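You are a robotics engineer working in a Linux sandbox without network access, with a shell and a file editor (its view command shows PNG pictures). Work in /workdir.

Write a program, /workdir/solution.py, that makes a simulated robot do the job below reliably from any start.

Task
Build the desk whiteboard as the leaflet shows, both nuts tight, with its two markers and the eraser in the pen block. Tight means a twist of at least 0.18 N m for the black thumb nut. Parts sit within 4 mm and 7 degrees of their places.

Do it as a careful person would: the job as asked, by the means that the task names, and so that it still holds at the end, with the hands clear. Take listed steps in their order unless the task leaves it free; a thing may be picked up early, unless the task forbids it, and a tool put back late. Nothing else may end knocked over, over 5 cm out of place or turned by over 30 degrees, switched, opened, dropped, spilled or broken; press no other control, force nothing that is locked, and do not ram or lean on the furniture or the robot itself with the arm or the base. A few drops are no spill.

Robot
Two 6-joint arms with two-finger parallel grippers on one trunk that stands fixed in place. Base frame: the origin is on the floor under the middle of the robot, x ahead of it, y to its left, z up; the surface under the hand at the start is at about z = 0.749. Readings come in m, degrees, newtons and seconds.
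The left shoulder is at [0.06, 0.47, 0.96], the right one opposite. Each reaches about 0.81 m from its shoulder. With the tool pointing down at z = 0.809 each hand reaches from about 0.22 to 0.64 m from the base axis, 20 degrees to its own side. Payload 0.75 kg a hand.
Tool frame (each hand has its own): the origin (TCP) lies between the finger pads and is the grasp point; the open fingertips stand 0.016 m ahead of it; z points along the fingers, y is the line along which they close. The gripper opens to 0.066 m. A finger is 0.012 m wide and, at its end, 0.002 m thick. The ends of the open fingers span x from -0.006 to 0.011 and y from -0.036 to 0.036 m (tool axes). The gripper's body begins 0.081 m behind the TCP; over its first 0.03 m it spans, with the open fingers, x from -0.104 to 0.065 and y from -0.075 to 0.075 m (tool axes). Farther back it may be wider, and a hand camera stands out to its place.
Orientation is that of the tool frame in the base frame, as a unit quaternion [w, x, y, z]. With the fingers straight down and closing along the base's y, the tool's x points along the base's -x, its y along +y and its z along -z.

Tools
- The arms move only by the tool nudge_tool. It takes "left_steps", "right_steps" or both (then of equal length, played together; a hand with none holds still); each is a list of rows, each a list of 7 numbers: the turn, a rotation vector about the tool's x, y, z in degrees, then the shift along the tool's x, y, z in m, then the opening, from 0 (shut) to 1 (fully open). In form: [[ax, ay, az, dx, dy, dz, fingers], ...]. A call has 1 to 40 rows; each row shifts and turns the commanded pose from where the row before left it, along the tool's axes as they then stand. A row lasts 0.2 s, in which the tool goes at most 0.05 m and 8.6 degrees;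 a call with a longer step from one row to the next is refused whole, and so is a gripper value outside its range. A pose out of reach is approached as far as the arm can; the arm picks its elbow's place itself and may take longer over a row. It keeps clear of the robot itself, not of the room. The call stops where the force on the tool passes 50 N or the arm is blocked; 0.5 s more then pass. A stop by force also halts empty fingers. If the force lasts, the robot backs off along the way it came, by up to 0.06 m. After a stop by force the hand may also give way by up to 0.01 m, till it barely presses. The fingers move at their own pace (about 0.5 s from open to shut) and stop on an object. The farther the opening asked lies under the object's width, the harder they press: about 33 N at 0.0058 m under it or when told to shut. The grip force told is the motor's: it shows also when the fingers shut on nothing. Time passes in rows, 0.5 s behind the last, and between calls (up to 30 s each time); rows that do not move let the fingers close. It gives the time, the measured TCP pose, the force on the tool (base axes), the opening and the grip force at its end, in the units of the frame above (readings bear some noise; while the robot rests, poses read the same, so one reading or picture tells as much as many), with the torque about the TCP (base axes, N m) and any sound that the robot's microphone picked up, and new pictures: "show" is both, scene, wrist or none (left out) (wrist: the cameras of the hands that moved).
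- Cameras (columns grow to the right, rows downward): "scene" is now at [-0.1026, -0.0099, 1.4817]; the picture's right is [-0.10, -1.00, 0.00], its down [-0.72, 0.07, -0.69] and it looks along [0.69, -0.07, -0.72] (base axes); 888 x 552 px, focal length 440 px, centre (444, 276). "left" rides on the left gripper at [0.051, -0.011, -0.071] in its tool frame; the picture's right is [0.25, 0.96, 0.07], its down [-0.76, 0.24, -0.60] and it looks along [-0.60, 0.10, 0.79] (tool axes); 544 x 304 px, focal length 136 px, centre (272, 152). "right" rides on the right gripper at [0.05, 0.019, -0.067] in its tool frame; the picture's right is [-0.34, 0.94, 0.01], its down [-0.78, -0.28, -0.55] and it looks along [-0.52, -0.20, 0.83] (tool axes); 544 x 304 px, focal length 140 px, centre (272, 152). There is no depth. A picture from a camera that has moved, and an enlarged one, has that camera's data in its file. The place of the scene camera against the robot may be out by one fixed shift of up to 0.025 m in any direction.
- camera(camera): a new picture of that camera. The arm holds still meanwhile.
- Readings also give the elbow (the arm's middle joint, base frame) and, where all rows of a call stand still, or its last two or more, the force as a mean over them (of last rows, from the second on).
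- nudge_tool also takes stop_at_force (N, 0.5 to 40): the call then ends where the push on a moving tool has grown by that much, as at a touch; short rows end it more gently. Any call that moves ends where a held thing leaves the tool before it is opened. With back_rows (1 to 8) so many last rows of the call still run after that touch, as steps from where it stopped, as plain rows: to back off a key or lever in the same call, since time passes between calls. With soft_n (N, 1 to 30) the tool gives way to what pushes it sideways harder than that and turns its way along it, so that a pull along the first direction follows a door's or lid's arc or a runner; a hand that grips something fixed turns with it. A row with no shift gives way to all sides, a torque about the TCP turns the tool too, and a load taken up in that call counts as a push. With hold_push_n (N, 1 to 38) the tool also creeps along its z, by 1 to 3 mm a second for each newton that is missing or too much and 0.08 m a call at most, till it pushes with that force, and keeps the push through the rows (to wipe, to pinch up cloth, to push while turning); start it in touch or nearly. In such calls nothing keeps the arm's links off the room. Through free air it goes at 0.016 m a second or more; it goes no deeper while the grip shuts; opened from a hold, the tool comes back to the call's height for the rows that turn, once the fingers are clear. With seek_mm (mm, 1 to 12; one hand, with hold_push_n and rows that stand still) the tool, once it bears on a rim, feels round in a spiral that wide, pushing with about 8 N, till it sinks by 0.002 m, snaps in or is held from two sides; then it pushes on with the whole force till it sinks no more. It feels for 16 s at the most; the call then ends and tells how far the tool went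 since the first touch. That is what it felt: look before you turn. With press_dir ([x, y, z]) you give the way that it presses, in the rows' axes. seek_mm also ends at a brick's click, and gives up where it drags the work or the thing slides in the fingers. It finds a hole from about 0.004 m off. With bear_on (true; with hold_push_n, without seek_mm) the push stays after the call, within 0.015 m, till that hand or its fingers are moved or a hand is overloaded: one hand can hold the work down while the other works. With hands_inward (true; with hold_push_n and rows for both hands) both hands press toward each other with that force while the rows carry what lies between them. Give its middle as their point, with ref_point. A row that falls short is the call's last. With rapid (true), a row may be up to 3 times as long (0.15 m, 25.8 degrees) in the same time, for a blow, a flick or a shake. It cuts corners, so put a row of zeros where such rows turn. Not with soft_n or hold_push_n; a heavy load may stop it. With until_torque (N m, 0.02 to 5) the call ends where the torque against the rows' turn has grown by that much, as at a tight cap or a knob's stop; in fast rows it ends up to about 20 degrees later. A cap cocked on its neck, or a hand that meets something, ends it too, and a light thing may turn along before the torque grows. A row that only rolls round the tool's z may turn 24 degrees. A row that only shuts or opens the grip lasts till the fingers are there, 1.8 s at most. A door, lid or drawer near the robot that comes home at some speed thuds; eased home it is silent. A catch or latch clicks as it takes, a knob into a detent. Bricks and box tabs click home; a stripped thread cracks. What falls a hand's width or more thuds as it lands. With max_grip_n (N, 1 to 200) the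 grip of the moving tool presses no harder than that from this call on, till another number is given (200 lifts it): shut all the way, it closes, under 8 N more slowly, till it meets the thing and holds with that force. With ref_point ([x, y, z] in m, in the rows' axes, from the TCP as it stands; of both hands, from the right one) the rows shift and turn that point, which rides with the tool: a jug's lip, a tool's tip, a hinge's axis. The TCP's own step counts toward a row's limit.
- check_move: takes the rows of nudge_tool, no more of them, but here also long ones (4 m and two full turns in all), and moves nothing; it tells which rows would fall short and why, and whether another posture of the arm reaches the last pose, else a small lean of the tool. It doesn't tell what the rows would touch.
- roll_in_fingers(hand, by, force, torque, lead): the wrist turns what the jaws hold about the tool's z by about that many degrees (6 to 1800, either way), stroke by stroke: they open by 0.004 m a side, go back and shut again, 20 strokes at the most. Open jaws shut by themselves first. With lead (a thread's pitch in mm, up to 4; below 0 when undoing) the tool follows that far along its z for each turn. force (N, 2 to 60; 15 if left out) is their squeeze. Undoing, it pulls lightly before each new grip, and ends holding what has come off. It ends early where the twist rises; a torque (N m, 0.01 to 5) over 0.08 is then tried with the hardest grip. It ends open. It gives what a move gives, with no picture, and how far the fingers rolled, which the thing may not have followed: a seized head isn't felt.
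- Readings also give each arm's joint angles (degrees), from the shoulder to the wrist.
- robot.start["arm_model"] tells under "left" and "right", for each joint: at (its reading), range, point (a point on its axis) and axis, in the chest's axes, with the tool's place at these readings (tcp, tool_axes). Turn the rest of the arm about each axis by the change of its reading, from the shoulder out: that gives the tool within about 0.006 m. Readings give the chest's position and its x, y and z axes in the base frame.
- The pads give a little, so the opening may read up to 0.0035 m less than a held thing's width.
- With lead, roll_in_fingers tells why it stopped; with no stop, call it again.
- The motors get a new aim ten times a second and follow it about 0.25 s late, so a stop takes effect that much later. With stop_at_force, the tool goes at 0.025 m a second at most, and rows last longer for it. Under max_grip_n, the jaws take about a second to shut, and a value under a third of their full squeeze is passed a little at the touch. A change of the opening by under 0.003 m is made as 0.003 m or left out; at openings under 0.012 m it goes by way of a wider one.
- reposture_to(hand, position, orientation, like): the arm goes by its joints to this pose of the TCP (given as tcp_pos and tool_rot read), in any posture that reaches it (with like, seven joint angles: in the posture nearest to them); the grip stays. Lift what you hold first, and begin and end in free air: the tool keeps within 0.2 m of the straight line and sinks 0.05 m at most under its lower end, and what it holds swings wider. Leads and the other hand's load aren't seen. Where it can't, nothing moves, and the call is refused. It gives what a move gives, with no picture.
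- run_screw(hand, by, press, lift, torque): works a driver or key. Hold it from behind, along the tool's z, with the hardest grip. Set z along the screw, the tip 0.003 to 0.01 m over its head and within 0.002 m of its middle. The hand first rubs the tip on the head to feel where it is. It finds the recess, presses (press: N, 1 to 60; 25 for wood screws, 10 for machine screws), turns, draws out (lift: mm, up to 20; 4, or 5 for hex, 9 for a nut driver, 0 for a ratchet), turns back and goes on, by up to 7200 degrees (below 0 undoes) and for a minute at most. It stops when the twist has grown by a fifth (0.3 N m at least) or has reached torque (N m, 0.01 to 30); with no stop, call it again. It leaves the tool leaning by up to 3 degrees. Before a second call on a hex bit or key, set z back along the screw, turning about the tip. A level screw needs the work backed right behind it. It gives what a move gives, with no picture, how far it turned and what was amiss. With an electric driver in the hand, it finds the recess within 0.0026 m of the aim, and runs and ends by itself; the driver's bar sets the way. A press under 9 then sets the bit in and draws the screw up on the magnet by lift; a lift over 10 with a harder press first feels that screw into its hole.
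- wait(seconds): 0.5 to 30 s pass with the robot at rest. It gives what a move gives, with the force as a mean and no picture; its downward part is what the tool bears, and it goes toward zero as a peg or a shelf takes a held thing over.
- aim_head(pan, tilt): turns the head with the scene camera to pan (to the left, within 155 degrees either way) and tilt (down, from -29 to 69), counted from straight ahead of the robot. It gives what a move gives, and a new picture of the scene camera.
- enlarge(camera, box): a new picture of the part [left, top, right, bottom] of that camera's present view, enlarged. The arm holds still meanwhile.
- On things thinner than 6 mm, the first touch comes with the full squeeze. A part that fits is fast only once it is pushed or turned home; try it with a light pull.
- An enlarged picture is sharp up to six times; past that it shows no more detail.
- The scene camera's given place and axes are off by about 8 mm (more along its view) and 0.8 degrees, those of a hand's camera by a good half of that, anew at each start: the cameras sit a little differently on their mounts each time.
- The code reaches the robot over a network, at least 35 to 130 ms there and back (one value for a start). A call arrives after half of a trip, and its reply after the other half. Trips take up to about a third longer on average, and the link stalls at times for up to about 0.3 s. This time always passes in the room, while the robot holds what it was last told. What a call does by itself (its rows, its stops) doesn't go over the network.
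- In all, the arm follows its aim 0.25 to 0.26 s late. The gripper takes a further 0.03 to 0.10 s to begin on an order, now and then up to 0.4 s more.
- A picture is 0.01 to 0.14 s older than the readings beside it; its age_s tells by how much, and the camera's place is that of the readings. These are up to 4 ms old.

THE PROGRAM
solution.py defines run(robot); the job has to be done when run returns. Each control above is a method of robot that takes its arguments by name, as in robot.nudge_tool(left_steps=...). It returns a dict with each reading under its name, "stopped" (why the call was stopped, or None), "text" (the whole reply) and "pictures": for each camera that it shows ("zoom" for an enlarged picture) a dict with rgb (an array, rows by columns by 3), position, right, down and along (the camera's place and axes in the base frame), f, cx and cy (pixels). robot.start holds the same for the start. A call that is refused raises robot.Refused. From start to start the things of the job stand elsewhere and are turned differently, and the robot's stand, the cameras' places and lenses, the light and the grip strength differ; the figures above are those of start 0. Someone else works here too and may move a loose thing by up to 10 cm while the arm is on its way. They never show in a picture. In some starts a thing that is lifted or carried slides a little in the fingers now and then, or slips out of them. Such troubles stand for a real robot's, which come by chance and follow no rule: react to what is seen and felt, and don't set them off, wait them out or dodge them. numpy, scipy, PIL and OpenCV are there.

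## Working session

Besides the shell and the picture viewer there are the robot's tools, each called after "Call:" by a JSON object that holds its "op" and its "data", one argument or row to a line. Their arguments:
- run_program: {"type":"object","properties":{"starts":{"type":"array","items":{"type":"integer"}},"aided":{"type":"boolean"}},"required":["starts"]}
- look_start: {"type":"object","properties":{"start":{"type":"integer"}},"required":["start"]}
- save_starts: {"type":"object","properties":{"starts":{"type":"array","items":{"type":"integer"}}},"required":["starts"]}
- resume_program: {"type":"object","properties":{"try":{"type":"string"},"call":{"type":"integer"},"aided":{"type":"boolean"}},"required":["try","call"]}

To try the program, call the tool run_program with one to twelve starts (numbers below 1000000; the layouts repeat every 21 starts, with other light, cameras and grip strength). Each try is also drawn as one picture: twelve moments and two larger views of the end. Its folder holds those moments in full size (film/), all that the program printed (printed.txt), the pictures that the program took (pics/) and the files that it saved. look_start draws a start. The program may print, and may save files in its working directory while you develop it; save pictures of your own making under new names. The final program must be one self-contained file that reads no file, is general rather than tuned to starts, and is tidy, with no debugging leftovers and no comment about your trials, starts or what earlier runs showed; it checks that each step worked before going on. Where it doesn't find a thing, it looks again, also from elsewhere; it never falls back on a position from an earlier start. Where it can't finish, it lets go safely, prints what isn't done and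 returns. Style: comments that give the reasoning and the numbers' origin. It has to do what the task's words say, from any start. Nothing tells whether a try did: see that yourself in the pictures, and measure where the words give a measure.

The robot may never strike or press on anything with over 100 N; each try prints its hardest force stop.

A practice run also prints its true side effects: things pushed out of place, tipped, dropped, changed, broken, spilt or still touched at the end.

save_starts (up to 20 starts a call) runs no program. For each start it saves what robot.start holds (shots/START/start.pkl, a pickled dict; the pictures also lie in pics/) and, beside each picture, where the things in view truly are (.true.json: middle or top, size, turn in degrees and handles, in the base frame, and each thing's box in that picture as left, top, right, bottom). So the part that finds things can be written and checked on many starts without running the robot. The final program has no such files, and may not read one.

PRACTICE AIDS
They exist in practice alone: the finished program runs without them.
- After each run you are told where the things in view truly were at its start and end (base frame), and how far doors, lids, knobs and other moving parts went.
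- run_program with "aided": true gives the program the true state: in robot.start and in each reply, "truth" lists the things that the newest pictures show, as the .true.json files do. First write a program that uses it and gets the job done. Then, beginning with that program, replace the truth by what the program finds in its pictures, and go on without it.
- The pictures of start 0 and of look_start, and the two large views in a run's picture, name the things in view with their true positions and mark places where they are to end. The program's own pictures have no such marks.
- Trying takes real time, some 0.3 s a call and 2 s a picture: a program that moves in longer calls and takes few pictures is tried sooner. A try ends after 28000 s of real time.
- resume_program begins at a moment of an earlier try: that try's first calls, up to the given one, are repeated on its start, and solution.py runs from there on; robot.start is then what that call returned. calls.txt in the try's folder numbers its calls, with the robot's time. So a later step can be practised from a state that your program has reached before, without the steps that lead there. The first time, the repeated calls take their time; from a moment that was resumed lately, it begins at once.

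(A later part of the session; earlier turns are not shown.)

```bash
cd /workdir && cat src/f_cell.py src/k_run.py
```

```text
# ----------------------------------------------------------------------------
# The cell: arms, cameras and parts in one model. All that rests on the desk,
# and the scene camera too, is placed against the framing board (its frame is
# that of the foot at its place); the calibration says where that is for the arms.
# ----------------------------------------------------------------------------
class Calibration:
    """Board pose, scale and each arm's errors, from where the cameras saw themselves against the board."""

    # Per arm: the joints' zeros, the camera on its bracket and the shoulder's place.
    ARM = np.r_[np.array([1.2, 0.5, 0.4, 3, 1.5, 3]) * DEG, [4] * 3, [0.4 * DEG] * 3, [1.5] * 3]
    # Board place, yaw and scale come first; the task gives the desk's height to 1 cm.
    DOUBT = np.r_[300, 300, 10, 0.5, 0.05, ARM, ARM]
    UNMODELLED = spread(0.45, 0.13)

    def __init__(self, cell):
        self.cell, self.sights = cell, []
        self.told_eye = cell.eye.T
        self.begin = np.r_[cell.board.T[:2, 3], 749 + BOARD, heading(cell.board.T), 0.97, np.zeros(30)]
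        self.x = self.begin.copy()
        self.solve()

    def of_arm(self, x, arm):
        part = x[5:20] if arm.side > 0 else x[20:]
        return part[:6], twisted(arm.mount, part[6:12]), shifted(arm.nominal, part[12:])

    def misses(self, x, sights):
        def in_room(T):
            return pose(x[:3], rz(x[3])) @ poses(T[..., :3, 3] * x[4], T[..., :3, :3])

        out = np.zeros((len(sights) + 1, 6))
        out[-1] = twist_between(in_room(self.unscaled(self.cell.eye.T)), self.told_eye)
        for arm in self.cell.arms:
            own = [k for k, sight in enumerate(sights) if sight[0] is arm]
            if own:
                zero, mount, base = self.of_arm(x, arm)
                seen = in_room(np.array([sights[k][2] for k in own])) @ inverse(mount)
                out[own] = twist_between(seen, forward(base, np.array([sights[k][1] for k in own]) + zero))
        return out

    def slopes(self, sights):
        here = self.misses(self.x, sights)
        steps = 1e-4 * self.DOUBT
        return here, np.stack([self.misses(self.x + step, sights) - here for step in np.diag(steps)], -1) / steps

    def unscaled(self, T):
        local = inverse(self.cell.board.T) @ T
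        return pose(local[:3, 3] / self.cell.scale, local[:3, :3])

    def sight(self, arm, cov):
        return arm, arm.read, self.unscaled(arm.camera.T), np.linalg.inv(cov + self.UNMODELLED)

    def solve(self):
        # The scene camera's told place: 8 mm and 0.8 degrees off, and shifted by up to 25 mm.
        weights = np.array([s[3] for s in self.sights] + [np.linalg.inv(spread(15, 0.8))])
        for n in range(7):
            miss, J = self.slopes(self.sights)
            # A picture that was matched wrongly must not count: weigh down what stays far off.
            size = np.einsum("ni,nij,nj->n", miss, weights, miss)
            W = weights / (1 + size / (20 * 10 ** max(0, 4 - n)))[:, None, None]
            self.cov = np.linalg.inv(np.einsum("nia,nib->ab", J, W @ J) + np.diag(self.DOUBT ** -2.0))
            self.x -= self.cov @ (np.einsum("nia,nij,nj->a", J, W, miss) + (self.x - self.begin) / self.DOUBT ** 2)
        self.cell.board.T = pose(self.x[:3], rz(self.x[3]))
        self.cell.rescale(self.x[4])
        for arm in self.cell.arms:
            arm.zero, arm.camera.local, arm.base = self.of_arm(self.x.copy(), arm)
            arm.root = arm.base
            arm.place_hand()

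    def carry(self, shift):
        """The board has been pushed: against it, all that the cameras saw before has moved by this."""
        change = self.unscaled(shift @ self.cell.board.T)
        self.sights = [(arm, q, change @ T, weight) for arm, q, T, weight in self.sights]
        self.solve()

    def doubt(self, arm):
        """Covariance of that hand's pose against the board."""
        J = self.slopes([self.sight(arm, 0)])[1][0]
        return J @ self.cov @ J.T + self.UNMODELLED


def sliding(mm, degrees):
    return spread([mm, mm, 0.02], [0.01, 0.01, degrees])


def leaning_down(most, count):
    """Random attitudes of a tool that points down to within so many degrees."""
    turns = RANDOM.uniform(-math.pi, math.pi, (2, count))
    return about(2, turns[0]) @ about(1, RANDOM.uniform(180 - most, 180, count) * DEG) @ about(2, turns[1])


def put_back(places):
    for body, local in places.items():
        body.local = local


def block_of(hulls):
    shape = Shape()
    shape.boxes = np.column_stack([hulls, np.zeros(len(hulls))])
    return shape.done()


class Cell:
    LINK_SHAPES = [block_of(hulls) for hulls in ARM_HULLS]
    DECK = Body("deck", block_of(TRUNK[:3]))

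    def __init__(self, robot):
        self.robot, self.scale = robot, 0.97
        self.arms = [Arm(robot, "left"), Arm(robot, "right")]
        self.board = Part("framing board", board_shape, self.scale)
        self.foot = Part("foot", foot_shape, self.scale, self.board)
        data = robot.start["pictures"]["scene"]
        self.eye = Camera("scene", data, camera_pose(data), self.board)
        self.parts, self.calibration = [], None

    def other(self, arm):
        return self.arms[arm is self.arms[0]]

    def things(self):
        return [self.foot, self.board] + [p for p in self.parts if p.found]

    def resting(self):
        return [b for b in self.things() if self.board in b.chain()]

    def landmarks(self):
        return [b for b in self.resting() if not b.sways]

    def rescale(self, scale):
        for body in self.parts + [self.eye]:
            if self.board in body.chain():
                body.local = pose(body.local[:3, 3] * scale / self.scale, body.local[:3, :3])
        for body in self.parts + [self.foot, self.board]:
            body.shape = made(body.recipe, scale)
        self.scale = scale

    def spot(self, x, y, z):
        return apply(self.board.T, self.scale * np.stack([x, y, z], -1))

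    # Seeing.

    def occluders(self):
        robot = []
        for arm in self.arms:
            *frames, tool = links(arm.root, arm.q)
            robot += [Body("link", shape, T, margin=4) for shape, T in zip(self.LINK_SHAPES, frames)]
            camera = np.r_[apply(arm.camera.local, -14 * EZ), 12, 12, 12]
            robot.append(Body("hand", block_of(np.vstack([fingers(arm.gap), PALM[:3], camera])), None, arm.hand, 0.5))
        return self.things() + robot + [self.DECK]

    def snap(self, camera, points=None, most=6.0, border=12):
        """A picture, enlarged at most so many times, that just takes in these points."""
        lens = camera.lens
        if points is not None:
            uv = np.clip(lens.project(np.reshape(points, (-1, 3)))[0], 0, lens.size)
            zoom = min(most, (lens.size / (np.ptp(uv, axis=0) + 2 * border)).min())
            if zoom > 1.15:
                half = lens.size / zoom / 2
                middle = np.clip((uv.min(0) + uv.max(0)) / 2, half, lens.size - half)
                reply = self.robot.enlarge(camera=camera.name, box=np.r_[middle - half, middle + half].tolist())
                return Picture(reply["pictures"]["zoom"], camera)
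        return Picture(self.robot.camera(camera=camera.name)["pictures"][camera.name], camera)

    def read_arms(self):
        """Read both arms anew; tells how far a hand has moved since its last reading."""
        before, reply = [arm.hand.T for arm in self.arms], self.robot.wait(seconds=0.5)
        for arm in self.arms:
            arm.note(reply)
        return max(norm((T - arm.hand.T)[:3, 3]) for T, arm in zip(before, self.arms))

    def still_pictures(self, views):
        # A joint that sticks may give way by millimetres seconds later; the pictures then don't belong together.
        for _ in range(3):
            pictures = [self.snap(*view) for view in views]
            if self.read_arms() < 0.5:
                break
            self.robot.say("    crept")  #DEV
        return pictures

    def sight(self, arm):
        """Find the hand against the things on the desk, and let the calibration learn from it."""
        doubt = 2 * self.calibration.doubt(arm) + spread(1, 0.3)
        pictures, things, others = [self.snap(arm.camera)], self.landmarks(), self.occluders()
        fit = Fit(pictures, things, others, {arm.hand: doubt}, tries=60 if doubt[0, 0] > 30 else 12, spacing=6)
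        if fit.support()[1] > 60:
            points = np.vstack([p.points for p in fit.probes])
            nearest = np.argsort(np.linalg.norm(points - arm.camera.T[:3, 3], axis=1))[:len(points) // 2]
            pictures.append(self.snap(arm.camera, np.median(points[nearest], axis=0), 1.8))
            fit = Fit(pictures, things, others, {arm.hand: spread(2, 0.5)}, tries=4, spacing=7)
            good = fit.support()[0] > 0.52
            self.robot.fitlog("sight", fit, pictures, str(twist_between(forward(arm.root, arm.q), arm.hand.T) * [1, 1, 1, 57, 57, 57]))  #DEV
            if good:
                self.calibration.sights.append(self.calibration.sight(arm, 4 * fit.cov))
                self.calibration.solve()
                return True
        arm.place_hand()
        return False

    def follow_board(self, picture):
        """The board is heavier, but loose as well. The scene camera stays put, so it tells of a shift."""
        before, others = self.eye.T, self.occluders()
        still = Fit([picture], [self.board], others, {}, tries=1, spacing=6)
        moved = Fit([picture], [self.board], others, {self.eye: doubt_about(self.eye, self.board.T, sliding(8, 1.5))}, spacing=6)
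        if moved.support()[0] > still.support()[0] + 0.06:
            self.robot.say("  BOARD MOVED", tw(self.eye.T @ inverse(before) @ self.board.T, self.board.T), still.support(), moved.support())  #DEV
            self.calibration.carry(self.eye.T @ inverse(before))
        else:
            self.eye.T = before

    def survey(self, priors, views, mishap=None):
        """Measure the bodies in priors in new pictures, and the hands that see or hold them as well.

        mishap ({body: covariance}) is a rare, bigger move; it is believed where it fits clearly better."""
        pictures, others = self.still_pictures(views), self.occluders()
        involved = {node for body in [*priors, *(p.camera for p in pictures)] for node in body.chain()}
        arms = [arm for arm in self.arms if arm.hand in involved]
        seen = [*priors, *(b for b in self.landmarks() if b not in priors)]
        priors = {**priors, **{arm.hand: arm.doubt + arm.play() for arm in arms}}
        before = {node: node.local for node in priors}
        fit = Fit(pictures, seen, others, priors, tries=10, spacing=7)
        if mishap:
            usual = {node: node.local for node in priors}
            put_back(before)
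            rare = Fit(pictures, seen, others, {**priors, **mishap}, tries=24, spacing=7)
            body = list(mishap)[0]; self.robot.say("    usual %.2f %d rare %.2f %d" % (*fit.support(body), *rare.support(body)), "merit %.1f %.1f" % (fit.merit(), rare.merit()), tw(usual[body], body.local))  #DEV
            if rare.merit() > fit.merit() + 5:
                fit = rare
            else:
                put_back(usual)
        self.robot.fitlog("survey " + self.robot.tag, Fit(pictures, self.things(), others, {}, tries=1), pictures, " ".join("%s %.2f %d" % (b.name, *fit.support(b)) for b in priors if b.shape) + "".join(" trim" + str(tw(forward(a.base, a.q), a.hand.T)) for a in arms))  #DEV
        for arm in arms:
            arm.trim()
        return fit

    # Moving.

    def obstacles(self, arm=None, without=()):
        """All that stands in an arm's way; with arm None, the other arm is left out."""
        sets = [placed(np.eye(4), TRUNK)]
        if self.board.found:
            sets += [boxes_of([b for b in self.resting() if b not in without]), placed(self.board.T, surroundings(self.scale))]
            sets += [placed(T, part.shape.hulls) for part in self.parts if part not in without for T in part.haunts]
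        else:
            sets.append(placed(np.eye(4), spans((200, 1200, -1200, 1200, 0, 1000))))      # no part stands higher
        if arm:
            other = self.other(arm)
            sets.append(arm_boxes(other.root, other.q, other.gap, other.load if other.load not in without else None, 4))
        return joined(sets)

    def go(self, arm, goal, margin=28.0, pace=0.85):
        """Free travel to a posture. Close to its ends the way may be as narrow as they are."""
        if arm.lost_track:
            arm.relax()
        elif arm.lag() > 10:
            arm.lost_track = True
            raise Setback(f"the {arm.name} hand is caught on something")
        arm.root, arm.way_out = arm.base, None
        arm.place_hand()
        start, fixed = arm.planned, self.obstacles(arm)
        gap = arm.gap if arm.load else max(arm.gap, arm.opening)

        def room(q):
            return clearance(arm_boxes(arm.root, q, gap, arm.load), fixed, margin + 1)

        ends = np.array([start, goal])
        narrow = np.minimum(room(ends) - 1.5, 0.4 * margin)
        least = min(0, slack(ends).min() - 1)

        def free(a, b):
            q = a + np.linspace(0, 1, int(np.abs(b - a) @ LEVER / 22) + 2)[:, None] * (b - a)
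            away = np.linalg.norm((q[:, None] - ends) * LEVER, axis=2)
            need = np.minimum(margin, (narrow + 0.15 * away).min(1))
            return (slack(q).min() >= least and (room(q[::4]) >= need[::4]).all() and (room(q) >= need).all()
                    and own_room(q, arm.load).min() > 0)

        def exits(q):
            T = forward(arm.root, q)
            return [backward(arm.root, up(back(T, a), b), np.sign(q[4])) for a, b in ((50, 0), (0, 70), (50, 90), (30, 200))]

        while not (corners := route(start, goal, free, exits)):
            margin, narrow = 0.65 * margin, np.minimum(narrow, 0.26 * margin)
            if margin < 10:
                raise Setback(f"the {arm.name} arm has no free way")
        arm.bias = arm.bias * math.exp(-norm((goal - start) * LEVER) / 400)
        arm.travel(corners, pace * (0.7 if arm.load else 1))
        arm.way_out = forward(arm.root, goal)
        if self.calibration:
            arm.doubt = 3 * self.calibration.doubt(arm) + spread(0.5, 0.1)

    def park(self, arm):
        # Out to its side, where it hides nothing from the scene camera and leaves the desk to the other arm.
        q = np.array([12 * arm.side, -20, 100, 0, 75, 0]) * DEG
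        if arm.flip < 0:
            q[3:5] = math.copysign(150 * DEG, arm.planned[3]), -q[4]
        q[5] = np.clip(arm.planned[5], -2.5, 2.5)
        if norm((q - arm.planned) * LEVER) > 60:
            self.go(arm, q)

    def viewpoints(self, arm, targets, distances, margin, count=400):
        """Random postures from which the hand's camera looks down on one of the targets."""
        target = np.reshape(targets, (-1, 3))[RANDOM.integers(np.size(targets) // 3, size=count)]
        R = leaning_down(85, count)
        # The fingers fill the bottom of the picture, so the target is put a little over its middle.
        sight = R @ arm.mount[:3, :3] @ unit(np.array([0, -0.3, 1]))
        T = poses(target - RANDOM.uniform(*distances, (count, 1)) * sight - R @ arm.mount[:3, 3], R)
        q = np.vstack([backward(arm.base, T[sight[:, 2] < -0.6], flip) for flip in SIDES])
        q = q[ease(q) > 5]
        q = q[own_room(q) > 5]
        return q[clearance(arm_boxes(arm.base, q, OPEN, arm.load), self.obstacles(arm), margin + 1) > margin]

    def tour(self, arm):
        """Look at the board from postures that differ widely, till the arm's errors are known."""
        targets = [self.spot(x, arm.side * y, 0) for x in (-110, -50, 10) for y in (-20, 80, 180, 260)]
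        been, good = [], sum(sight[0] is arm for sight in self.calibration.sights)
        for _ in range(18):
            margin = 35 + 45 / (1 + good) ** 2
            q = self.viewpoints(arm, targets, (170, 280), margin, 900)
            way = np.abs(q - arm.planned).max(1) + 0.5 * (q[:, 4] * arm.flip < 0)
            news = np.linalg.norm((q[:, None] - np.array(been)) * [2, 2, 1.5, 0.8, 1, 0.6], axis=2).min(1) if been else 0
            been.append(q[np.argmax(np.minimum(news, 2.2) - 0.5 * way)])
            self.go(arm, been[-1], margin - 5)
            good += self.sight(arm)
            if good >= 10:
                return self.park(arm)
        raise Setback(f"the {arm.name} hand's camera does not make out the board")


def get_bearings(cell):
    """Clear the view, find the board and the parts, and learn how the arms' readings are off."""
    if not cell.board.found:
        for arm in cell.arms:
            arm.relax()
            arm.follow(arm.line(up(arm.hand.T, max(1080 - arm.hand.T[2, 3], 0)), 25))
        for arm in cell.arms:
            cell.park(arm)
        # Straight ahead the whole desk is in view; a second try looks from a little aside.
        reply = cell.robot.aim_head(pan=RANDOM.uniform(-4, 4), tilt=45)
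        cell.eye.T = camera_pose(reply["pictures"]["scene"])
        first_look(cell)
        cell.calibration = Calibration(cell)
    for arm in cell.arms:
        cell.tour(arm)
    for part in cell.parts:
        if not part.found:
            seek(cell, part, 4)


def run(robot):
    cell = Cell(robot)
    builder = Builder(cell)
    try:
        builder.persist(lambda: get_bearings(cell), 3)
        robot.checkpoint(builder, "cal")  #DEV
        builder.persist(builder.clear_the_back)
        for name in STEPS:
            robot.say("=====", name)  #DEV
            builder.persist(lambda: builder.step(name))
            robot.checkpoint(builder, name)  #DEV
        print("The whiteboard is built.")
    except (Setback, robot.Refused) as trouble:
        print(f"Giving up, as {trouble}. Not done:", ", ".join(name for name in STEPS if name not in builder.done))
        try:
            builder.recover()
            for arm in cell.arms:
                if arm.load and not builder.set_aside(arm.load):
                    print(f"There is no safe place to let go of the {arm.load.name}.")
        except (Setback, robot.Refused) as trouble:
            print("The hands could not be cleared, as", trouble)
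```

```bash
cd /workdir && sed -n 1,330p src/j_work.py
```

```text
# ----------------------------------------------------------------------------
# The handwork.
# ----------------------------------------------------------------------------
PITCH = 1.0         # of the studs' thread; a nut is down after some six turns
EMPTY = 2.0         # fingers shut closer than this hold nothing: the thinnest parts read 5 mm
# How a part may be set down: where (x0, x1, y0, y1, z), the attitude that it is let go in, the one that it comes to
# rest in, and the cost. From the foot's plate or the sign's holder a nut can be taken with a flatter hand than from
# the board. And it rights itself from a tilt, which spares the hand a lean that it has no room for.
ON_BOARD, ON_PLATE, ON_HOLDER = (-200, 60, -300, 300, 0), (-50, -35, -135, 135, PLATE), (-188, -188, -178, -162, 14)
SETTINGS = [(ON_BOARD, R, R, 10 * (R is not STANDING)) for R in (STANDING, LYING, LYING.T, UPSIDE_DOWN)]
NUT_SETTINGS = ([(area, STANDING, STANDING, 0) for area in (ON_BOARD, ON_PLATE, ON_HOLDER)]
                + [(ON_BOARD, ry(30 * DEG), STANDING, 3), (ON_BOARD, LYING, LYING, 25)])
TIGHT = 0.21        # N m: the 0.18 that the task asks for, and the reading's usual error on top
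FIRM = 0.3          # what the nuts are given where the pads grip well enough


def grip_doubt(arm, mm, degrees, tilt=1.4):
    """Between the fingertips a part can slide and swing, but hardly shift across them or tilt."""
    tilt = min(tilt, 0.5 * degrees)
    return doubt_about(arm.load, arm.hand.T @ pose(PAD), spread([mm, 0.6, mm], [tilt, degrees, 0.7 * tilt]))


class Builder:
    def __init__(self, cell):
        self.cell, self.done, self.job = cell, {}, None

    def log(self, arm, tag, job=None):  #DEV
        self.cell.robot.say("   ", tag, "err", tw(forward(arm.root, arm.planned), arm.hand.T), "F", np.round(arm.force), "M", arm.torque, "gap %.1f" % arm.gap, *(("h %.1f" % job.height(), "keys", ((job.keys(job.part.T) - job.keys(job.seat(job.height()))) @ self.cell.foot.T[:3, :3]).ravel()) if job else ()))  #DEV

    def holder(self, part):
        return next((arm for arm in self.cell.arms if arm.load is part), None)

    def close_on(self, arm, T, width, span):
        """Bring the open fingers from their stand-off round a part, and shut them."""
        def good():
            miss = twist_between(T, arm.hand.T)
            return norm(miss[:3] @ T[:3, :3] / (2.2, 1.5, 2.2)) < 1 and norm(miss[3:]) < 1.2 * DEG

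        arm.follow(arm.line(back(T, 20)), 0.4)
        self.log(arm, "near")  #DEV
        arm.follow(arm.line(T, 6), 0.35)
        self.log(arm, "at")  #DEV
        if not good():
            arm.arrive(T, 6 * T[:3, 2], good, 3)
        globals().get("WIDTH", {})[arm.name] = width  #DEV
        arm.grip(0)
        self.log(arm, "shut on %.1f" % width)  #DEV
        if not max(width - 3.5, EMPTY) < arm.gap < span + 2.5:
            raise Setback(f"the {arm.name} fingers shut to {arm.gap:.1f} mm on a part of {width:.1f} mm")

    def take(self, plan):
        cell, part = self.cell, plan.part
        _, taking = plan.first_grip()
        if not taking:
            raise Setback(f"no grip on the {part.name} leads to its place")
        _, arm, q, grip, square, width, span, opening, _ = taking
        cell.park(cell.other(arm))
        arm.opening = opening
        globals().get("WIDTH", {})[arm.name] = 0  #DEV
        part.bad_grips.append(part.T @ grip)      # till it has proved good
        cell.go(arm, q)
        self.log(arm, "pre")  #DEV
        cell.robot.tag = "take"  #DEV
        before = part.T
        fit = cell.survey({part: lying_doubt(part, 1.2)},
                          [(arm.camera, None), (arm.camera, corners(part), 3), (cell.eye, corners(part), 5)])
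        cell.robot.say("    moved", tw(before, part.T), "least %.2f" % fit.least_support(part))  #DEV
        if fit.least_support(part) < 0.38:
            part.T = before
            raise Setback(f"the {part.name} is no longer where it was")
        T = part.T @ grip
        self.close_on(arm, T, width, span)
        part.attach(arm.hand)
        arm.load, arm.way_out = part, up(T, plan.job.lift)
        arm.follow(arm.line(arm.way_out, 6), 0.5)
        self.log(arm, "lifted")  #DEV
        if span > width + 1:
            # The gap tells how far the part has turned square to the fingers; the pads give by about 1 mm.
            turn = twist_between(part.local, inverse(square) @ grip @ part.local)
            part.local = twisted(part.local, np.clip((span - 1 - arm.gap) / (span - width), 0, 0.8) * turn)
            self.check_grip(arm, (3, 20, 10))
        self.check_grip(arm)
        part.bad_grips, part.mirages = [], []

    def measure_load(self, arm, doubt, views, mates=()):
        """See how a part sits in the fingers; it may have slid."""
        part = arm.load
        before = part.local  #DEV
        for mm, degrees in ((5, 7), (14, 12)):
            fit = self.cell.survey({part: grip_doubt(arm, *doubt), **dict(mates)}, views, {part: grip_doubt(arm, mm, degrees)})
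            self.cell.robot.say("    slid", tw(pose(PAD), part.local @ inverse(before) @ pose(PAD)), "least %.2f" % fit.least_support(part))  #DEV
            if arm.gap < EMPTY:
                raise Setback(f"the {part.name} has slipped out of the fingers")
            if any(fit.least_support(mate) < 0.27 for mate in mates):
                raise Setback(f"what takes the {part.name} has moved")
            if fit.least_support(part) > 0.38:
                return
        raise Setback(f"the {part.name} is not to be made out in the fingers")

    def check_grip(self, arm, doubt=(0.6, 3)):
        self.cell.robot.tag = "held"  #DEV
        self.measure_load(arm, doubt, [(arm.camera, corners(arm.load), 3), (self.cell.eye, corners(arm.load), 5)])

    def hand_over(self, plan, giver, grip, width, postures):
        cell, part, taker = self.cell, giver.load, self.cell.other(giver)
        cell.robot.say("  hand over", grip[:3, 3], "z", grip[:3, 2], "y", grip[:3, 1], np.rint(np.array(postures) / DEG).tolist())  #DEV
        cell.go(giver, postures[0])
        taker.opening = min(width + ROOMY, OPEN)
        globals().get("WIDTH", {})[taker.name] = 0  #DEV
        self.check_grip(giver)
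        cell.go(taker, backward(taker.base, part.T @ plan.stand_off(grip, width), np.sign(postures[1][4])))
        self.log(taker, "pre")  #DEV
        cell.robot.tag = "over"  #DEV
        self.measure_load(giver, (1, 1), [(camera, corners(part), 4) for camera in (taker.camera, giver.camera, cell.eye)])
        self.close_on(taker, part.T @ grip, width, width)
        giver.note(cell.robot.wait(seconds=0.5))
        taker.load = part
        self.let_go(plan, giver, taker.hand, ROOMY)
        cell.park(giver)
        self.check_grip(taker)

    def aim_at_seat(self, job, arm, mm, degrees):
        cell, part = self.cell, job.part
        spots = np.stack([job.keys(part.T), job.keys(job.seat(job.depth))], 1)
        spots = [spots] if np.ptp(spots, axis=0).max() < 100 else spots
        views = [(arm.camera, None)] + [(camera, around(s, 22), 6) for s in spots for camera in (arm.camera, cell.eye)
                                        if camera.lens.shows(s).any()]
        mates = [m.T for m in job.mates]  #DEV
        self.measure_load(arm, (mm, degrees), views, job.loose_mates())
        self.follow_posts()
        cell.robot.say("    mates", *[tw(T, m.T) for T, m in zip(mates, job.mates) if m in cell.parts])  #DEV

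    def follow_posts(self):
        for job in self.done.values():
            if isinstance(job, SlatJob):
                job.part.T = job.seat(0)
            elif isinstance(job, PostJob):
                job.part.T = pose(job.seat(0)[:3, 3], job.part.T[:3, :3])

    def enter(self, job, arm, tool, height, side):
        """Bring the part from over its place into its mates, down to that height; tells whether it went in."""
        way = job.entry(height, side)
        over = tool(way[0][0] + 7, way[0][1])
        arm.follow(arm.line(up(over, 8)) + arm.line(over, 5, up(over, 8)), 0.4)
        self.log(arm, "near", job)  #DEV
        self.cell.robot.tag = "near"  #DEV
        self.aim_at_seat(job, arm, 0.6, 0.6)
        arm.arrive(tool(*way[0]), -7 * EZ, lambda: job.sideways(way[0][1]) < 1)
        self.log(arm, "entry", job)  #DEV
        arm.follow([arm.posture(tool(*row)) for row in way[1:]])
        self.log(arm, "to %.0f" % height, job)  #DEV
        for radius in (0, 2, 3, 4.5):
            if radius:
                self.wiggle(job, arm, tool(height), radius)
            # That the hand has come down proves nothing yet: the part may have given way in the fingers.
            if job.height() < height + 4.5:
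                self.cell.robot.tag = "inside"  #DEV
                self.aim_at_seat(job, arm, 1.0, 1.5)
                self.log(arm, "inside?", job)  #DEV
                if job.height() < height + 3.5:
                    return job.sideways() < 4
        return False

    def slide(self, job, arm, tool, height, low, pitch):
        """Go on down from that height to low; tells whether the part got there."""
        def behind():
            return arm.hand.T[2, 3] - forward(arm.root, arm.planned)[2, 3]

        while height > low:
            heights = np.linspace(height, max(low, height - 20), 6)
            height = heights[-1]
            arm.squeeze = WEAK if pitch and height < low + 60 else FULL
            arm.follow([arm.posture(tool(h)) for h in heights[1:]])
            self.log(arm, "to %.0f" % height, job)  #DEV
            for radius in (2, 3, 4):
                if behind() > 3.5:
                    self.wiggle(job, arm, tool(height + max(0, behind() - 6)), radius)
                    arm.follow(arm.line(tool(height), 4))
            if behind() > 5 and height > low + 12:
                return False
        return not self.wedged(job)

    def wedged(self, job):
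        """Whether a slat's end has run down beside its groove. That prises the posts' tops over 10 mm apart."""
        if type(job) not in (SlatJob, PanelJob):
            return False
        self.cell.robot.tag = "splay"  #DEV
        self.cell.survey(job.loose_mates(), [(self.cell.eye, around(np.vstack([corners(post) for post in job.mates]), 15))],
                         {post: spread(0.3, [2.5, 0.8, 1]) for post in job.mates})
        self.cell.robot.say("    splay %.1f" % job.splay())  #DEV
        return job.splay() > 8.5

    def lower(self, job, arm, low, pitch):
        """Bring the part from over its place down to low over its seat."""
        def tool(height, step=np.eye(4)):
            return job.guide(height, low, pitch) @ step @ inverse(job.part.local)

        height = max(low, job.depth - 10)
        for side in (1, -1, 1):
            try:
                if self.enter(job, arm, tool, height, side) and self.slide(job, arm, tool, height, low, pitch):
                    break
            except Stopped:
                if arm.gap < EMPTY:
                    raise
                arm.relax()
            arm.follow([arm.posture(tool(h)) for h in np.arange(min(job.height(), job.depth), job.depth + 16, 5)])
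            arm.grip(0)
            follow_foot(self.cell)
            self.aim_at_seat(job, arm, 1.5, 2.5)
        else:
            raise Setback(f"the {job.part.name} does not go in")
        if low == 0 and not pitch:
            # Pressing from a leaning hand also pushes the foot along, so it is done only as far as needed.
            arm.follow(arm.line(tool(-2.5), 4))
            if job.height() > 1.3:
                arm.follow(arm.line(tool(-job.PRESS), 4))
            self.log(arm, "pressed", job)  #DEV

    def wiggle(self, job, arm, T, radius):
        """Circle about a pose. A part that hangs on an edge of its lead-in then passes over its hole."""
        swell = np.minimum(1, 3 * np.sin(np.linspace(0, math.pi, 18)[1:]))
        axes = radius * self.cell.foot.T[:3, :3] * job.WIGGLE
        arm.follow([arm.posture(shifted(T, s * axes @ rz(0.8 * k) @ EX)) for k, s in enumerate(swell)])
        self.log(arm, "wiggle", job)  #DEV

    def insert(self, plan, arm, end):
        self.lower(plan.job, arm, *end)
        self.let_go(plan, arm, plan.job.bearer(), SNUG)
        self.cell.park(arm)

    def sits(self, job, height=0.0):
        """Whether the scene camera shows the part down to that height. If not, it hangs higher or is lost."""
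        def down():
            return -job.THREAD - 3.5 < job.height() < height + 3.5      # the task allows 4 mm

        cell, part, mates = self.cell, job.part, job.loose_mates()
        follow_foot(cell)
        cell.robot.tag = "seated"  #DEV
        part.T = job.seat(height)
        views = [(cell.eye, around(corners(part), 30))] + [(cell.eye, corners(mate)) for mate in mates]
        shows = evident(cell, part, cell.survey({part: spread([0.7, 0.7, 2], [0.7, 0.7, 0.4]), **mates}, views))
        cell.robot.say("  seated", tw(job.seat(height), part.T), "h %.1f" % job.height(), "sup 0 least %.2f" % shows)  #DEV
        if not (shows and down()):
            way = [job.seat(h) for h in np.arange(-job.THREAD, job.depth + 8, 4)]
            picture = cell.snap(cell.eye, around(np.vstack([apply(T, part.shape.corners) for T in way]), 20))
            shares = [colour_share(cell, part, T, picture) for T in way]
            way = [T for T, share in zip(way, shares) if share >= 0.8 * max(shares)]
            _, fit = best_pose(part, way, [picture], cell.occluders(), lambda _: spread([0.7, 0.7, 1.5], [2, 0.7, 0.4]))
            shows = evident(cell, part, fit)
            cell.robot.fitlog("hanging", fit, [picture]); cell.robot.say("  seated", tw(job.seat(height), part.T), "h %.1f" % job.height(), "sup 0 least %.2f" % shows)  #DEV
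        self.follow_posts()
        if not shows:
            part.lose()
        return shows and down() and not self.wedged(job)

    def let_go(self, plan, arm, bearer, wider):
        part, grip = arm.load, inverse(arm.load.local)
        away = inverse(grip) @ plan.stand_off(grip, arm.gap)
        part.attach(bearer)
        arm.load = None
        # Ease off first, or the hand would spring on as the fingers open.
        if arm.lag() > 3:
            arm.follow(arm.line(arm.hand.T))
        arm.way_out = forward(arm.root, arm.planned) @ away
        arm.grip(arm.gap + wider)
        self.log(arm, "open")  #DEV
        arm.follow(arm.line(arm.way_out, 10))

    def tighten(self, job):
        """Turn a nut down, stroke by stroke.

        The grip is a slip clutch, good for 0.01 to 0.02 N m per newton; it is raised till the twist is enough."""
        def stroke(steps, opening):
            way = job.seat(height) @ swing[:steps + 1]
            arm.squeeze, arm.way_out = squeeze, None
            arm.follow(gently(arm.posture(way)), opening=opening)
            torque, arm.squeeze, arm.way_out = arm.torque[2], FULL, back(way[-1])
            self.log(arm, "turns %d sq %.0f h %.1f twist %.3f" % (steps, squeeze, height, torque - idle.get(steps, torque)))  #DEV
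            if arm.gap < 22 * cell.scale or arm.lag() > 14:
                raise Setback("the fingers are off the nut")
            arm.follow(gently(arm.posture(way[::-1])), 0.2, wide)
            arm.way_out = back(way[0])
            return torque

        cell, nut, wide = self.cell, job.part, 26 * self.cell.scale + ROOMY
        measured, nut.T = nut.T, job.seat(-job.THREAD)
        arm, swing, q = best_swing(cell, nut, wide)
        cell.robot.say("  swing", arm.name, 8 * len(swing) - 8, "lean %.0f" % (math.acos(min(1, -swing[0][2, 2])) / DEG), np.rint(q / DEG))  #DEV
        nut.T, arm.opening = measured, wide
        cell.go(arm, q)
        idle, twists, squeeze, height, turns = {}, [0.0], 17.0, 0.0, 0.0
            if n % 6 == 0:
                cell.robot.tag = "nut"  #DEV
                views = [(arm.camera, None)] + [(camera, around(nut.middle, 35)) for camera in (arm.camera, cell.eye)]
                if cell.survey({nut: spread([0.3, 0.3, 2], 0.5), **job.loose_mates()}, views).support(nut)[0] < 0.38:
                    raise Setback("the nut is not where it was")
                height = job.height()
                arm.follow(arm.line(job.seat(height) @ swing[0]), 0.4)
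            # Slipping fingers work the nut out sideways, so once it is down the strokes are short.
            down = twists[-1] > 0.1 or turns > job.THREAD / PITCH + 3
            steps = min(4, len(swing) - 1) if down else len(swing) - 1
            if steps not in idle:
                idle[steps] = stroke(steps, wide)       # open fingers show how much of the torque is the joints' friction
            if down and twists[-1] < FIRM:
                squeeze *= 1.25
            twists.append(stroke(steps, 0.0) - idle[steps])
            turn = steps * SWING_STEP / 360
            turns, height = turns + turn, max(height - PITCH * turn, -job.THREAD)
            nut.T = job.seat(height)
            # The gripper gives out at about 33 N, so past 60 there have been three strokes with all its force.
            if min(twists[-2:]) > FIRM or squeeze > 60:
                break
        arm.follow(arm.line(arm.way_out))
        cell.park(arm)
        if sorted(twists[-4:])[-2] < TIGHT or not self.sits(job, -job.THREAD):
            raise Setback("the nut does not come tight")

    def bring(self, plan):
        cell, part = self.cell, plan.part
        if not self.holder(part):
            self.take(plan)
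        for _ in range(7):
            arm = self.holder(part)
            cost, q, end = plan.rate_building(arm, plan.grips.turns @ inverse(part.local), arm.gap)
            k = np.argmin(cost + 0.3 * np.abs(q - arm.planned).max(1))
            cell.robot.say("  build", arm.name, "%.1f" % cost[k], "end", end[k], np.rint(q[k] / DEG))  #DEV
```

```bash
cd /workdir && sed -n 331,560p src/j_work.py; cat src/c_kit.py
```

```text
            if not cost[k] < plan.building[cell.other(arm)].min() + 9:
                onward = plan.onward(arm, inverse(part.local), arm.gap, True)
                if onward[0] < cost[k] + 3:
                    self.hand_over(plan, arm, *onward[1:])
                    continue
                if cost[k] == np.inf:
                    break
            part.local = part.local @ inverse(plan.grips.turns[k])
            cell.park(cell.other(arm))
            cell.go(arm, q[k])
            cell.robot.tag = "hover"  #DEV
            before = corners(part) - arm.hand.T[:3, 3]
            self.aim_at_seat(plan.job, arm, 1.5, 2.5)
            # If it has slid on the way, the hand may no longer have room to put it in.
            slid = np.abs(corners(part) - arm.hand.T[:3, 3] - before).max() > 4
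            cost, _, ends = plan.rate_building(arm, inverse(part.local)[None], arm.gap)
            if not slid or cost[0] < np.inf:
                return self.insert(plan, arm, ends[0] if slid else end[k])
        raise Setback(f"the {part.name} can't be put in as it is held")

    def free_spots(self, part, area, R):
        """A few poses (board's frame, nominal sizes) at which the part rests in that area with room about it."""
        cell, (x0, x1, y0, y1, z) = self.cell, area
        xyz = RANDOM.uniform((x0, y0, z), (x1, y1, z), (1500, 3)) - EZ * (part.shape.corners @ R[2]).min() / cell.scale
        places = poses(xyz, about(2, RANDOM.uniform(-math.pi, math.pi, len(xyz))) @ R)
        T = cell.board.T @ poses(cell.scale * xyz, places[:, :3, :3])
        middles, axes, halves = cell.obstacles(without=[part])
        higher = middles[:, 2] + (np.abs(axes[:, 2]) * halves).sum(1) > cell.spot(0, 0, z + 1)[2]
        room = clearance(placed(T, part.shape.hulls), (middles[higher], axes[higher], halves[higher]), 40)
        # Both arms reach best straight ahead of the robot, at about 0.4 m.
        dislike = np.where(room > 8, 4000 / np.maximum(room, 1) + np.linalg.norm(T[:, :2, 3] - (400, 0), axis=1), np.inf)
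        for _ in range(6):
            k = np.argmin(dislike)
            if dislike[k] < np.inf:
                yield places[k]
            dislike += 100 * (np.linalg.norm(xyz - xyz[k], axis=1) < 50)

    def set_aside(self, part, later=None):
        """Set a part down on a free spot, if possible one from which the plan later is easy."""
        cell, arm, before = self.cell, self.holder(part), part.local
        best = np.inf, None, None
        for area, R, rest, dislike in NUT_SETTINGS if part.recipe is nut_shape else SETTINGS:
            for place in self.free_spots(part, area, R):
                if best[0] < 16:
                    break
                plan = Plan(cell, RestJob(cell, part, [cell.board], place))
                cost = plan.outlook(arm)
                cell.robot.say("    spot", place[:3, 3], "%.1f" % cost)  #DEV
                T = up(plan.job.seat(0) @ pose(R=R.T @ rest), (part.shape.corners @ R[2]).min() - (part.shape.corners @ rest[2]).min())
                if later and cost < np.inf:
                    part.T = T
                    cost, part.local = cost + min(later.outlook(), 50), before
                best = min(best, (cost + dislike, plan, T), key=lambda option: option[0])
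        cost, plan, T = best
        cell.robot.say("  aside", part.name, "%.1f" % cost, plan and plan.job.place[:3, 2:].T.ravel())  #DEV
        if plan:
            self.bring(plan)
            part.T, part.sways = T, True
        return bool(plan)

    def shove(self, plan):
        """Push one end of a lying part round with the shut fingertips, if that promises a better grip on it."""
        cell, part, before, options = self.cell, plan.part, plan.part.T, []
        hull, R = core(part), leaning_down(60, 1500)[:, None]
        middle, half = apply(before, hull[:3]), before[:3, hull[3:].argmax()] * hull[3:].max()
        for end, side in itertools.product(SIDES, SIDES):
            push = side * unit(np.cross(EZ, end * half))
            touch = middle + 0.8 * end * half - push * (np.abs(push @ before[:3, :3]) @ hull[3:])
            way = poses(touch + np.outer((-20, -30, 20, 10), push) + np.outer((45, 4, 4, 45), EZ) - R @ PAD, R.repeat(4, 1))
            clear = clearance(hand_boxes(way[:, 1], 0), boxes_of([part])) > 3
            # A rod that is pushed near one end turns about a point a little past its middle.
            part.T = after = turned_about(np.eye(4), middle - 0.4 * end * half, rz(side * 28 / (1.2 * norm(half)))) @ before
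            later = min(plan.outlook(), 50) + 30 * (clearance(placed(up(after, 2), part.shape.hulls), plan.fixed)[0] < -1)
            # Of two ways, the one towards the board's middle is the safer.
            later, part.T = later + 3 * push @ unit(middle - cell.board.middle), before
            for arm in cell.arms:
                cost, q = rate(arm, way, 0, plan.fixed)
                cost = np.where(clear, 0.3 * cost + later, np.inf)
                options.append((cost.min(), arm, q[cost.argmin()], way[cost.argmin()], after))
        cost, arm, q, way, after = min(options, key=lambda option: option[0])
        if not cost < plan.outlook():
            return False
        cell.robot.say("  shove", [round(o[0], 1) for o in options], way[2, :3, 3] - way[1, :3, 3], way[0, :3, 2])  #DEV
        cell.park(cell.other(arm))
        cell.go(arm, q)
        cell.survey({}, [(arm.camera, None)])
        globals().get("WIDTH", {})[arm.name] = 0  #DEV
        arm.grip(3)
        for T in way[1:]:
            arm.follow(arm.line(T, 5))
            self.log(arm, "shoving")  #DEV
        part.T, part.sways = after, True
        cell.park(arm)
        return True

    def fetch(self, name):
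        """The plan for a step, with the loose part that is the easiest to have for it."""
        cell = self.cell
        kind, Kind, mates, place = STEPS[name]
        mates = [self.done[mate].part for mate in mates] or [cell.foot]
        parts = [p for p in cell.parts if p.name == kind and p.parent is cell.board]
        if self.job:
            parts = [self.job.part]
        if not any(p.found for p in parts):
            seek(cell, parts[0], 10)
        plans = [Plan(cell, Kind(cell, p, mates, place)) for p in parts if p.found]
        if not plans:
            raise Setback(f"the {kind} is not to be found")
        plan = min(plans, key=Plan.outlook) if len(plans) > 1 else plans[0]
        inspect(cell, plan.part)
        return plan

    def build_in(self, plan):
        self.job, job, part = plan.job, plan.job, plan.part
        if job.sideways() < 4:
            # An earlier try has left it on its way in, or in its place after all.
            if job.height() < 3:
                return part.attach(job.bearer())
            job.lift += max(job.depth - job.height(), 0)
        # A nut is too small for two hands at once: it changes hands by way of the board. Other parts do so in need.
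        most = 14 if part.recipe is nut_shape else 40
        for _ in range(3):
            extent = np.ptp(corners(part), axis=0)
            awkward = extent[2] < extent.max() / 2 and all(taking.cost > 11 for taking in plan.takings())
            if not (awkward and self.shove(plan) or plan.first_grip()[0] > most and self.set_aside(part, plan)):
                break
            inspect(self.cell, part)
            most += 8
        return self.bring(plan)

    def settled(self, job):
        """Whether the part is in its place. If it isn't, it counts among the loose ones again."""
        job.part.found = job.part.sways = True
        job.part.attach(job.bearer())
        if not self.sits(job):
            job.part.attach(self.cell.board)
        return job.part.parent is not self.cell.board

    def step(self, name):
        """One try at a step of the leaflet, from where the last try has left it."""
        cell, job = self.cell, self.job
        for arm in cell.arms:
            cell.park(arm)
        if job and not job.part.found and job.sideways() < 6:
            self.settled(job)       # lost on its way in, it may have fallen into its place
        look_again(cell)
        if job is None or job.part.parent is cell.board:
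            self.build_in(self.fetch(name))
        elif self.holder(job.part):
            self.bring(Plan(cell, job))
        job = self.job
        if not self.settled(job):
            raise Setback(f"the {job.part.name} is not in its place")
        if isinstance(job, NutJob):
            self.tighten(job)
        job.part.sways = not isinstance(job, BlockJob)
        self.done[name], self.job = job, None

    def clear_the_back(self):
        """Fetch what lies behind the foot, where the frame will bar the way to it."""
        cell = self.cell
        for part in cell.parts:
            x, y, _ = apply(inverse(cell.foot.T), part.middle)
            if self.holder(part):
                self.set_aside(part)
            elif part.found and x > FRAME_X and abs(y) < 175:
                inspect(cell, part)
                self.set_aside(part)

    def lose_load(self, arm):
        if arm.load.parent is arm.hand:
            arm.load.attach(self.cell.board)
            arm.load.found = False
        arm.load = None

    def withdraw(self, arm):
        """Take the hand along its way out, if it has one; tells whether it came free."""
        way_out, arm.way_out = arm.way_out, None
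        try:
            if way_out is not None:
                arm.follow(arm.line(way_out))
            if arm.lag() < 10:
                return True
        except Stopped:
            pass
        arm.relax()
        return False

    def recover(self):
        """After a setback: get the hands into free air. A hand keeps its part, unless that is stuck fast."""
        cell = self.cell
        cell.read_arms()
        for arm in cell.arms:
            if arm.load and (arm.gap < EMPTY or arm.load.parent is not arm.hand):
                self.lose_load(arm)
        for arm in sorted(cell.arms, key=lambda arm: bool(arm.load)):
            if arm.lost_track or arm.lag() > 10:
                arm.relax()
            if arm.load and (self.withdraw(arm) or clearance(boxes_of([arm.load]), boxes_of(cell.resting()))[0] > 0):
                arm.grip(0)
                continue
            if arm.load:
                self.lose_load(arm)
                arm.way_out = back(arm.hand.T)
            if arm.gap > arm.opening + 0.5:
                arm.grip(arm.gap + SNUG)
            self.withdraw(arm)
            cell.park(arm)

    def persist(self, action, tries=7):
        troubles = (Setback, self.cell.robot.Refused)
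        for n in range(tries):
            try:
                if n:
                    self.recover()
                # What has failed twice in the same grip is set down and taken anew.
                for arm in self.cell.arms:
                    if n in (2, 4) and arm.load:
                        self.set_aside(arm.load)
                return action()
            except troubles as trouble:
                print("Setback:", trouble)
                self.cell.robot.say("SETBACK", trouble, " < ".join("%s:%d" % (f.name, f.lineno) for f in traceback.extract_tb(trouble.__traceback__)[::-1]))  #DEV
                if n == tries - 1:
                    raise


# ----------------------------------------------------------------------------
# The kit, measured from enlarged pictures. All parts share one scale, a few
# percent off these figures, which is measured anew on the board. Each part's
# frame lies as in the finished whiteboard: origin in the middle of its
# underside, x away from the robot, y to the left, z up. The foot's frame, with
# z = 0 on the framing board, is the one that places are given in.
# ----------------------------------------------------------------------------
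PLATE, SOCKET_TOP, FRAME_X, POST_Y, STUD_Y = 16.0, 42.0, 35.0, 120.0, 123.0
POST_BODY, POST_LENGTH, SPAN = 195.4, 218.4, 232.4
RAIL, CORK, PANEL, BAR = 14.0, 35.0, 105.0, 12.0
PIN_X, PIN_Y, PIN_TOP = -36.0, 88.0, 34.0
BLOCK, PEG, BOARD = 28.0, 9.0, 9.0
HOLE_YS, POCKET_Y = (56.0, 16.0), -39.3
POST_TOP = PLATE + POST_BODY
SIDES = (1, -1)


def foot_shape(shape):
    shape.box(0, 0, 0, PLATE, 130, 300, 3.7)
    for side in SIDES:
        shape.box(FRAME_X, side * POST_Y, PLATE, SOCKET_TOP, 29, 29)
        shape.opening(FRAME_X, side * POST_Y, SOCKET_TOP, 21.5, 21.5)
        shape.rod(PIN_X, side * PIN_Y, PLATE, PIN_TOP - 1.6, 4)


def board_shape(shape):
    shape.box(-60, 0, -BOARD, 0, 320, 760, 1.7)
    for x in (40, -40):                                 # holders of the posts
        shape.box(x, 350, 0, 26, 31.3, 31.3)
        shape.opening(x, 350, 26, 22, 22)
    for x in (-120, -185):                              # holders of the markers
        shape.box(x, 350, 0, 28, 30, 30)
        shape.ring(x, 350, 28, 7.9)
    for x in (10, -130):                                # bearers under the rails and the bar
        shape.box(x, 240, 0, 10, 9.6, 140)
    for x, y, side in itertools.product((20, -140), (-270, -335), SIDES):
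        shape.box(x, y + side * 8.5, 0, 13.5, 24, 10)   # slots of the cork and the panel
    shape.box(-188, -170, 0, 14, 23.5, 83.5)            # holder of the sign


def post_shape(shape):
    # The groove faces -y. It is 7 wide and opens to 10.2 at the top.
    def section(half):
        return [(9, -9), (9, 9), (-9, 9), (-9, -9), (-half, -9), (-half, -3), (half, -3), (half, -9)]

    shape.outline(section(5.1), POST_BODY)
    shape.outline(section(3.5), 0)
    for x, y in section(3.5):
        shape.edge((x, y, 0), (x, y, POST_BODY - 2))
    shape.solid(0, 3, 0, POST_BODY, 18, 12)
    for side in SIDES:
        shape.solid(side * 6.25, -6, 0, POST_BODY - 1, 5.5, 6)
    shape.rod(0, STUD_Y - POST_Y, POST_BODY, POST_LENGTH - 1.2, 3, rings=(0,))
    shape.ring(0, STUD_Y - POST_Y, POST_LENGTH, 2)


def rail_shape(shape):
    shape.slat([(7, 110.4), (2.95, 110.4), (2.95, SPAN / 2)], RAIL, 0.7)
    shape.solid(0, 0, 0, RAIL, RAIL, 220.8, 1)
    for side in SIDES:                                  # the tongues that run in the grooves
        shape.solid(0, side * (SPAN + 220.8) / 4, 0, RAIL, 5.9, (SPAN - 220.8) / 2)


def cork_shape(shape):
    shape.slat([(3, SPAN / 2)], CORK, 0.8)
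    shape.solid(0, 0, 0, CORK, 6, SPAN, 1)


def panel_shape(shape):
    shape.slat([(3, SPAN / 2)], PANEL, 0.8)
    shape.solid(0, 0, 0, PANEL, 6, SPAN, 1)


def bar_shape(shape):
    shape.box(0, 0, 0, BAR, 20, 272)
    for y, side, z in itertools.product((30, STUD_Y), SIDES, (0, BAR)):
        shape.ring(0, side * y, z, 4.5)


def sign_shape(shape):
    shape.box(0, 0, PEG, 36, 12.3, 90.2, 1.6)
    for side in SIDES:
        shape.rod(0, side * 30, 0, PEG, 3, rings=(0,))


def nut_shape(shape):
    shape.rod(0, 0, 3, 15, 13)
    shape.rod(0, 0, 0, 3, 8, rings=(0,))
    for z in (0, 15):
        shape.ring(0, 0, z, 3.25)


def block_shape(shape):
    shape.box(0, 0, 0, BLOCK, 36, 200)
    for side, z in itertools.product(SIDES, (0, BLOCK)):
        shape.ring(0, side * PIN_Y, z, 4.7)
    for y in HOLE_YS:
        shape.ring(0, y, BLOCK, 7.1)
    shape.opening(0, POCKET_Y, BLOCK, 30.4, 63)


def marker_shape(shape):
    shape.rod(0, 0, 0, 68, 6.45, rings=(0,))
    shape.rod(0, 0, 68, 112, 6.9)


def eraser_shape(shape):
    shape.box(0, 0, 7, 32, 25.6, 59.6, 1.9)
    shape.box(0, 0, 0, 7, 25.4, 58.6)


def made(recipe, scale):
    shape = Shape(scale)
    recipe(shape)
    return shape.done()


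class Part(Body):
    def __init__(self, name, recipe, scale, parent=None):
        super().__init__(name, made(recipe, scale), None, parent)
        self.recipe, self.found = recipe, False
        self.sways = False      # it leans or has play, and so is no landmark
        self.bad_grips = []     # tool poses at which the fingers did not get it
        self.mirages = []       # where the scene camera seemed to show it, and a close look did not
        self.haunts = []        # where it was lost from sight: the arms keep clear till it is surely elsewhere

    def lose(self):
        self.found = False
        self.haunts.append(self.T)


# The loose parts, the easiest to find first: what is known can't be taken for anything else.
KIT = [("block", block_shape), ("blue marker", marker_shape), ("red marker", marker_shape), ("cork", cork_shape),
       ("panel", panel_shape), ("eraser", eraser_shape), ("sign", sign_shape), ("bar", bar_shape),
       ("rail", rail_shape), ("rail", rail_shape), ("post", post_shape), ("post", post_shape),
       ("nut", nut_shape), ("nut", nut_shape)]
```

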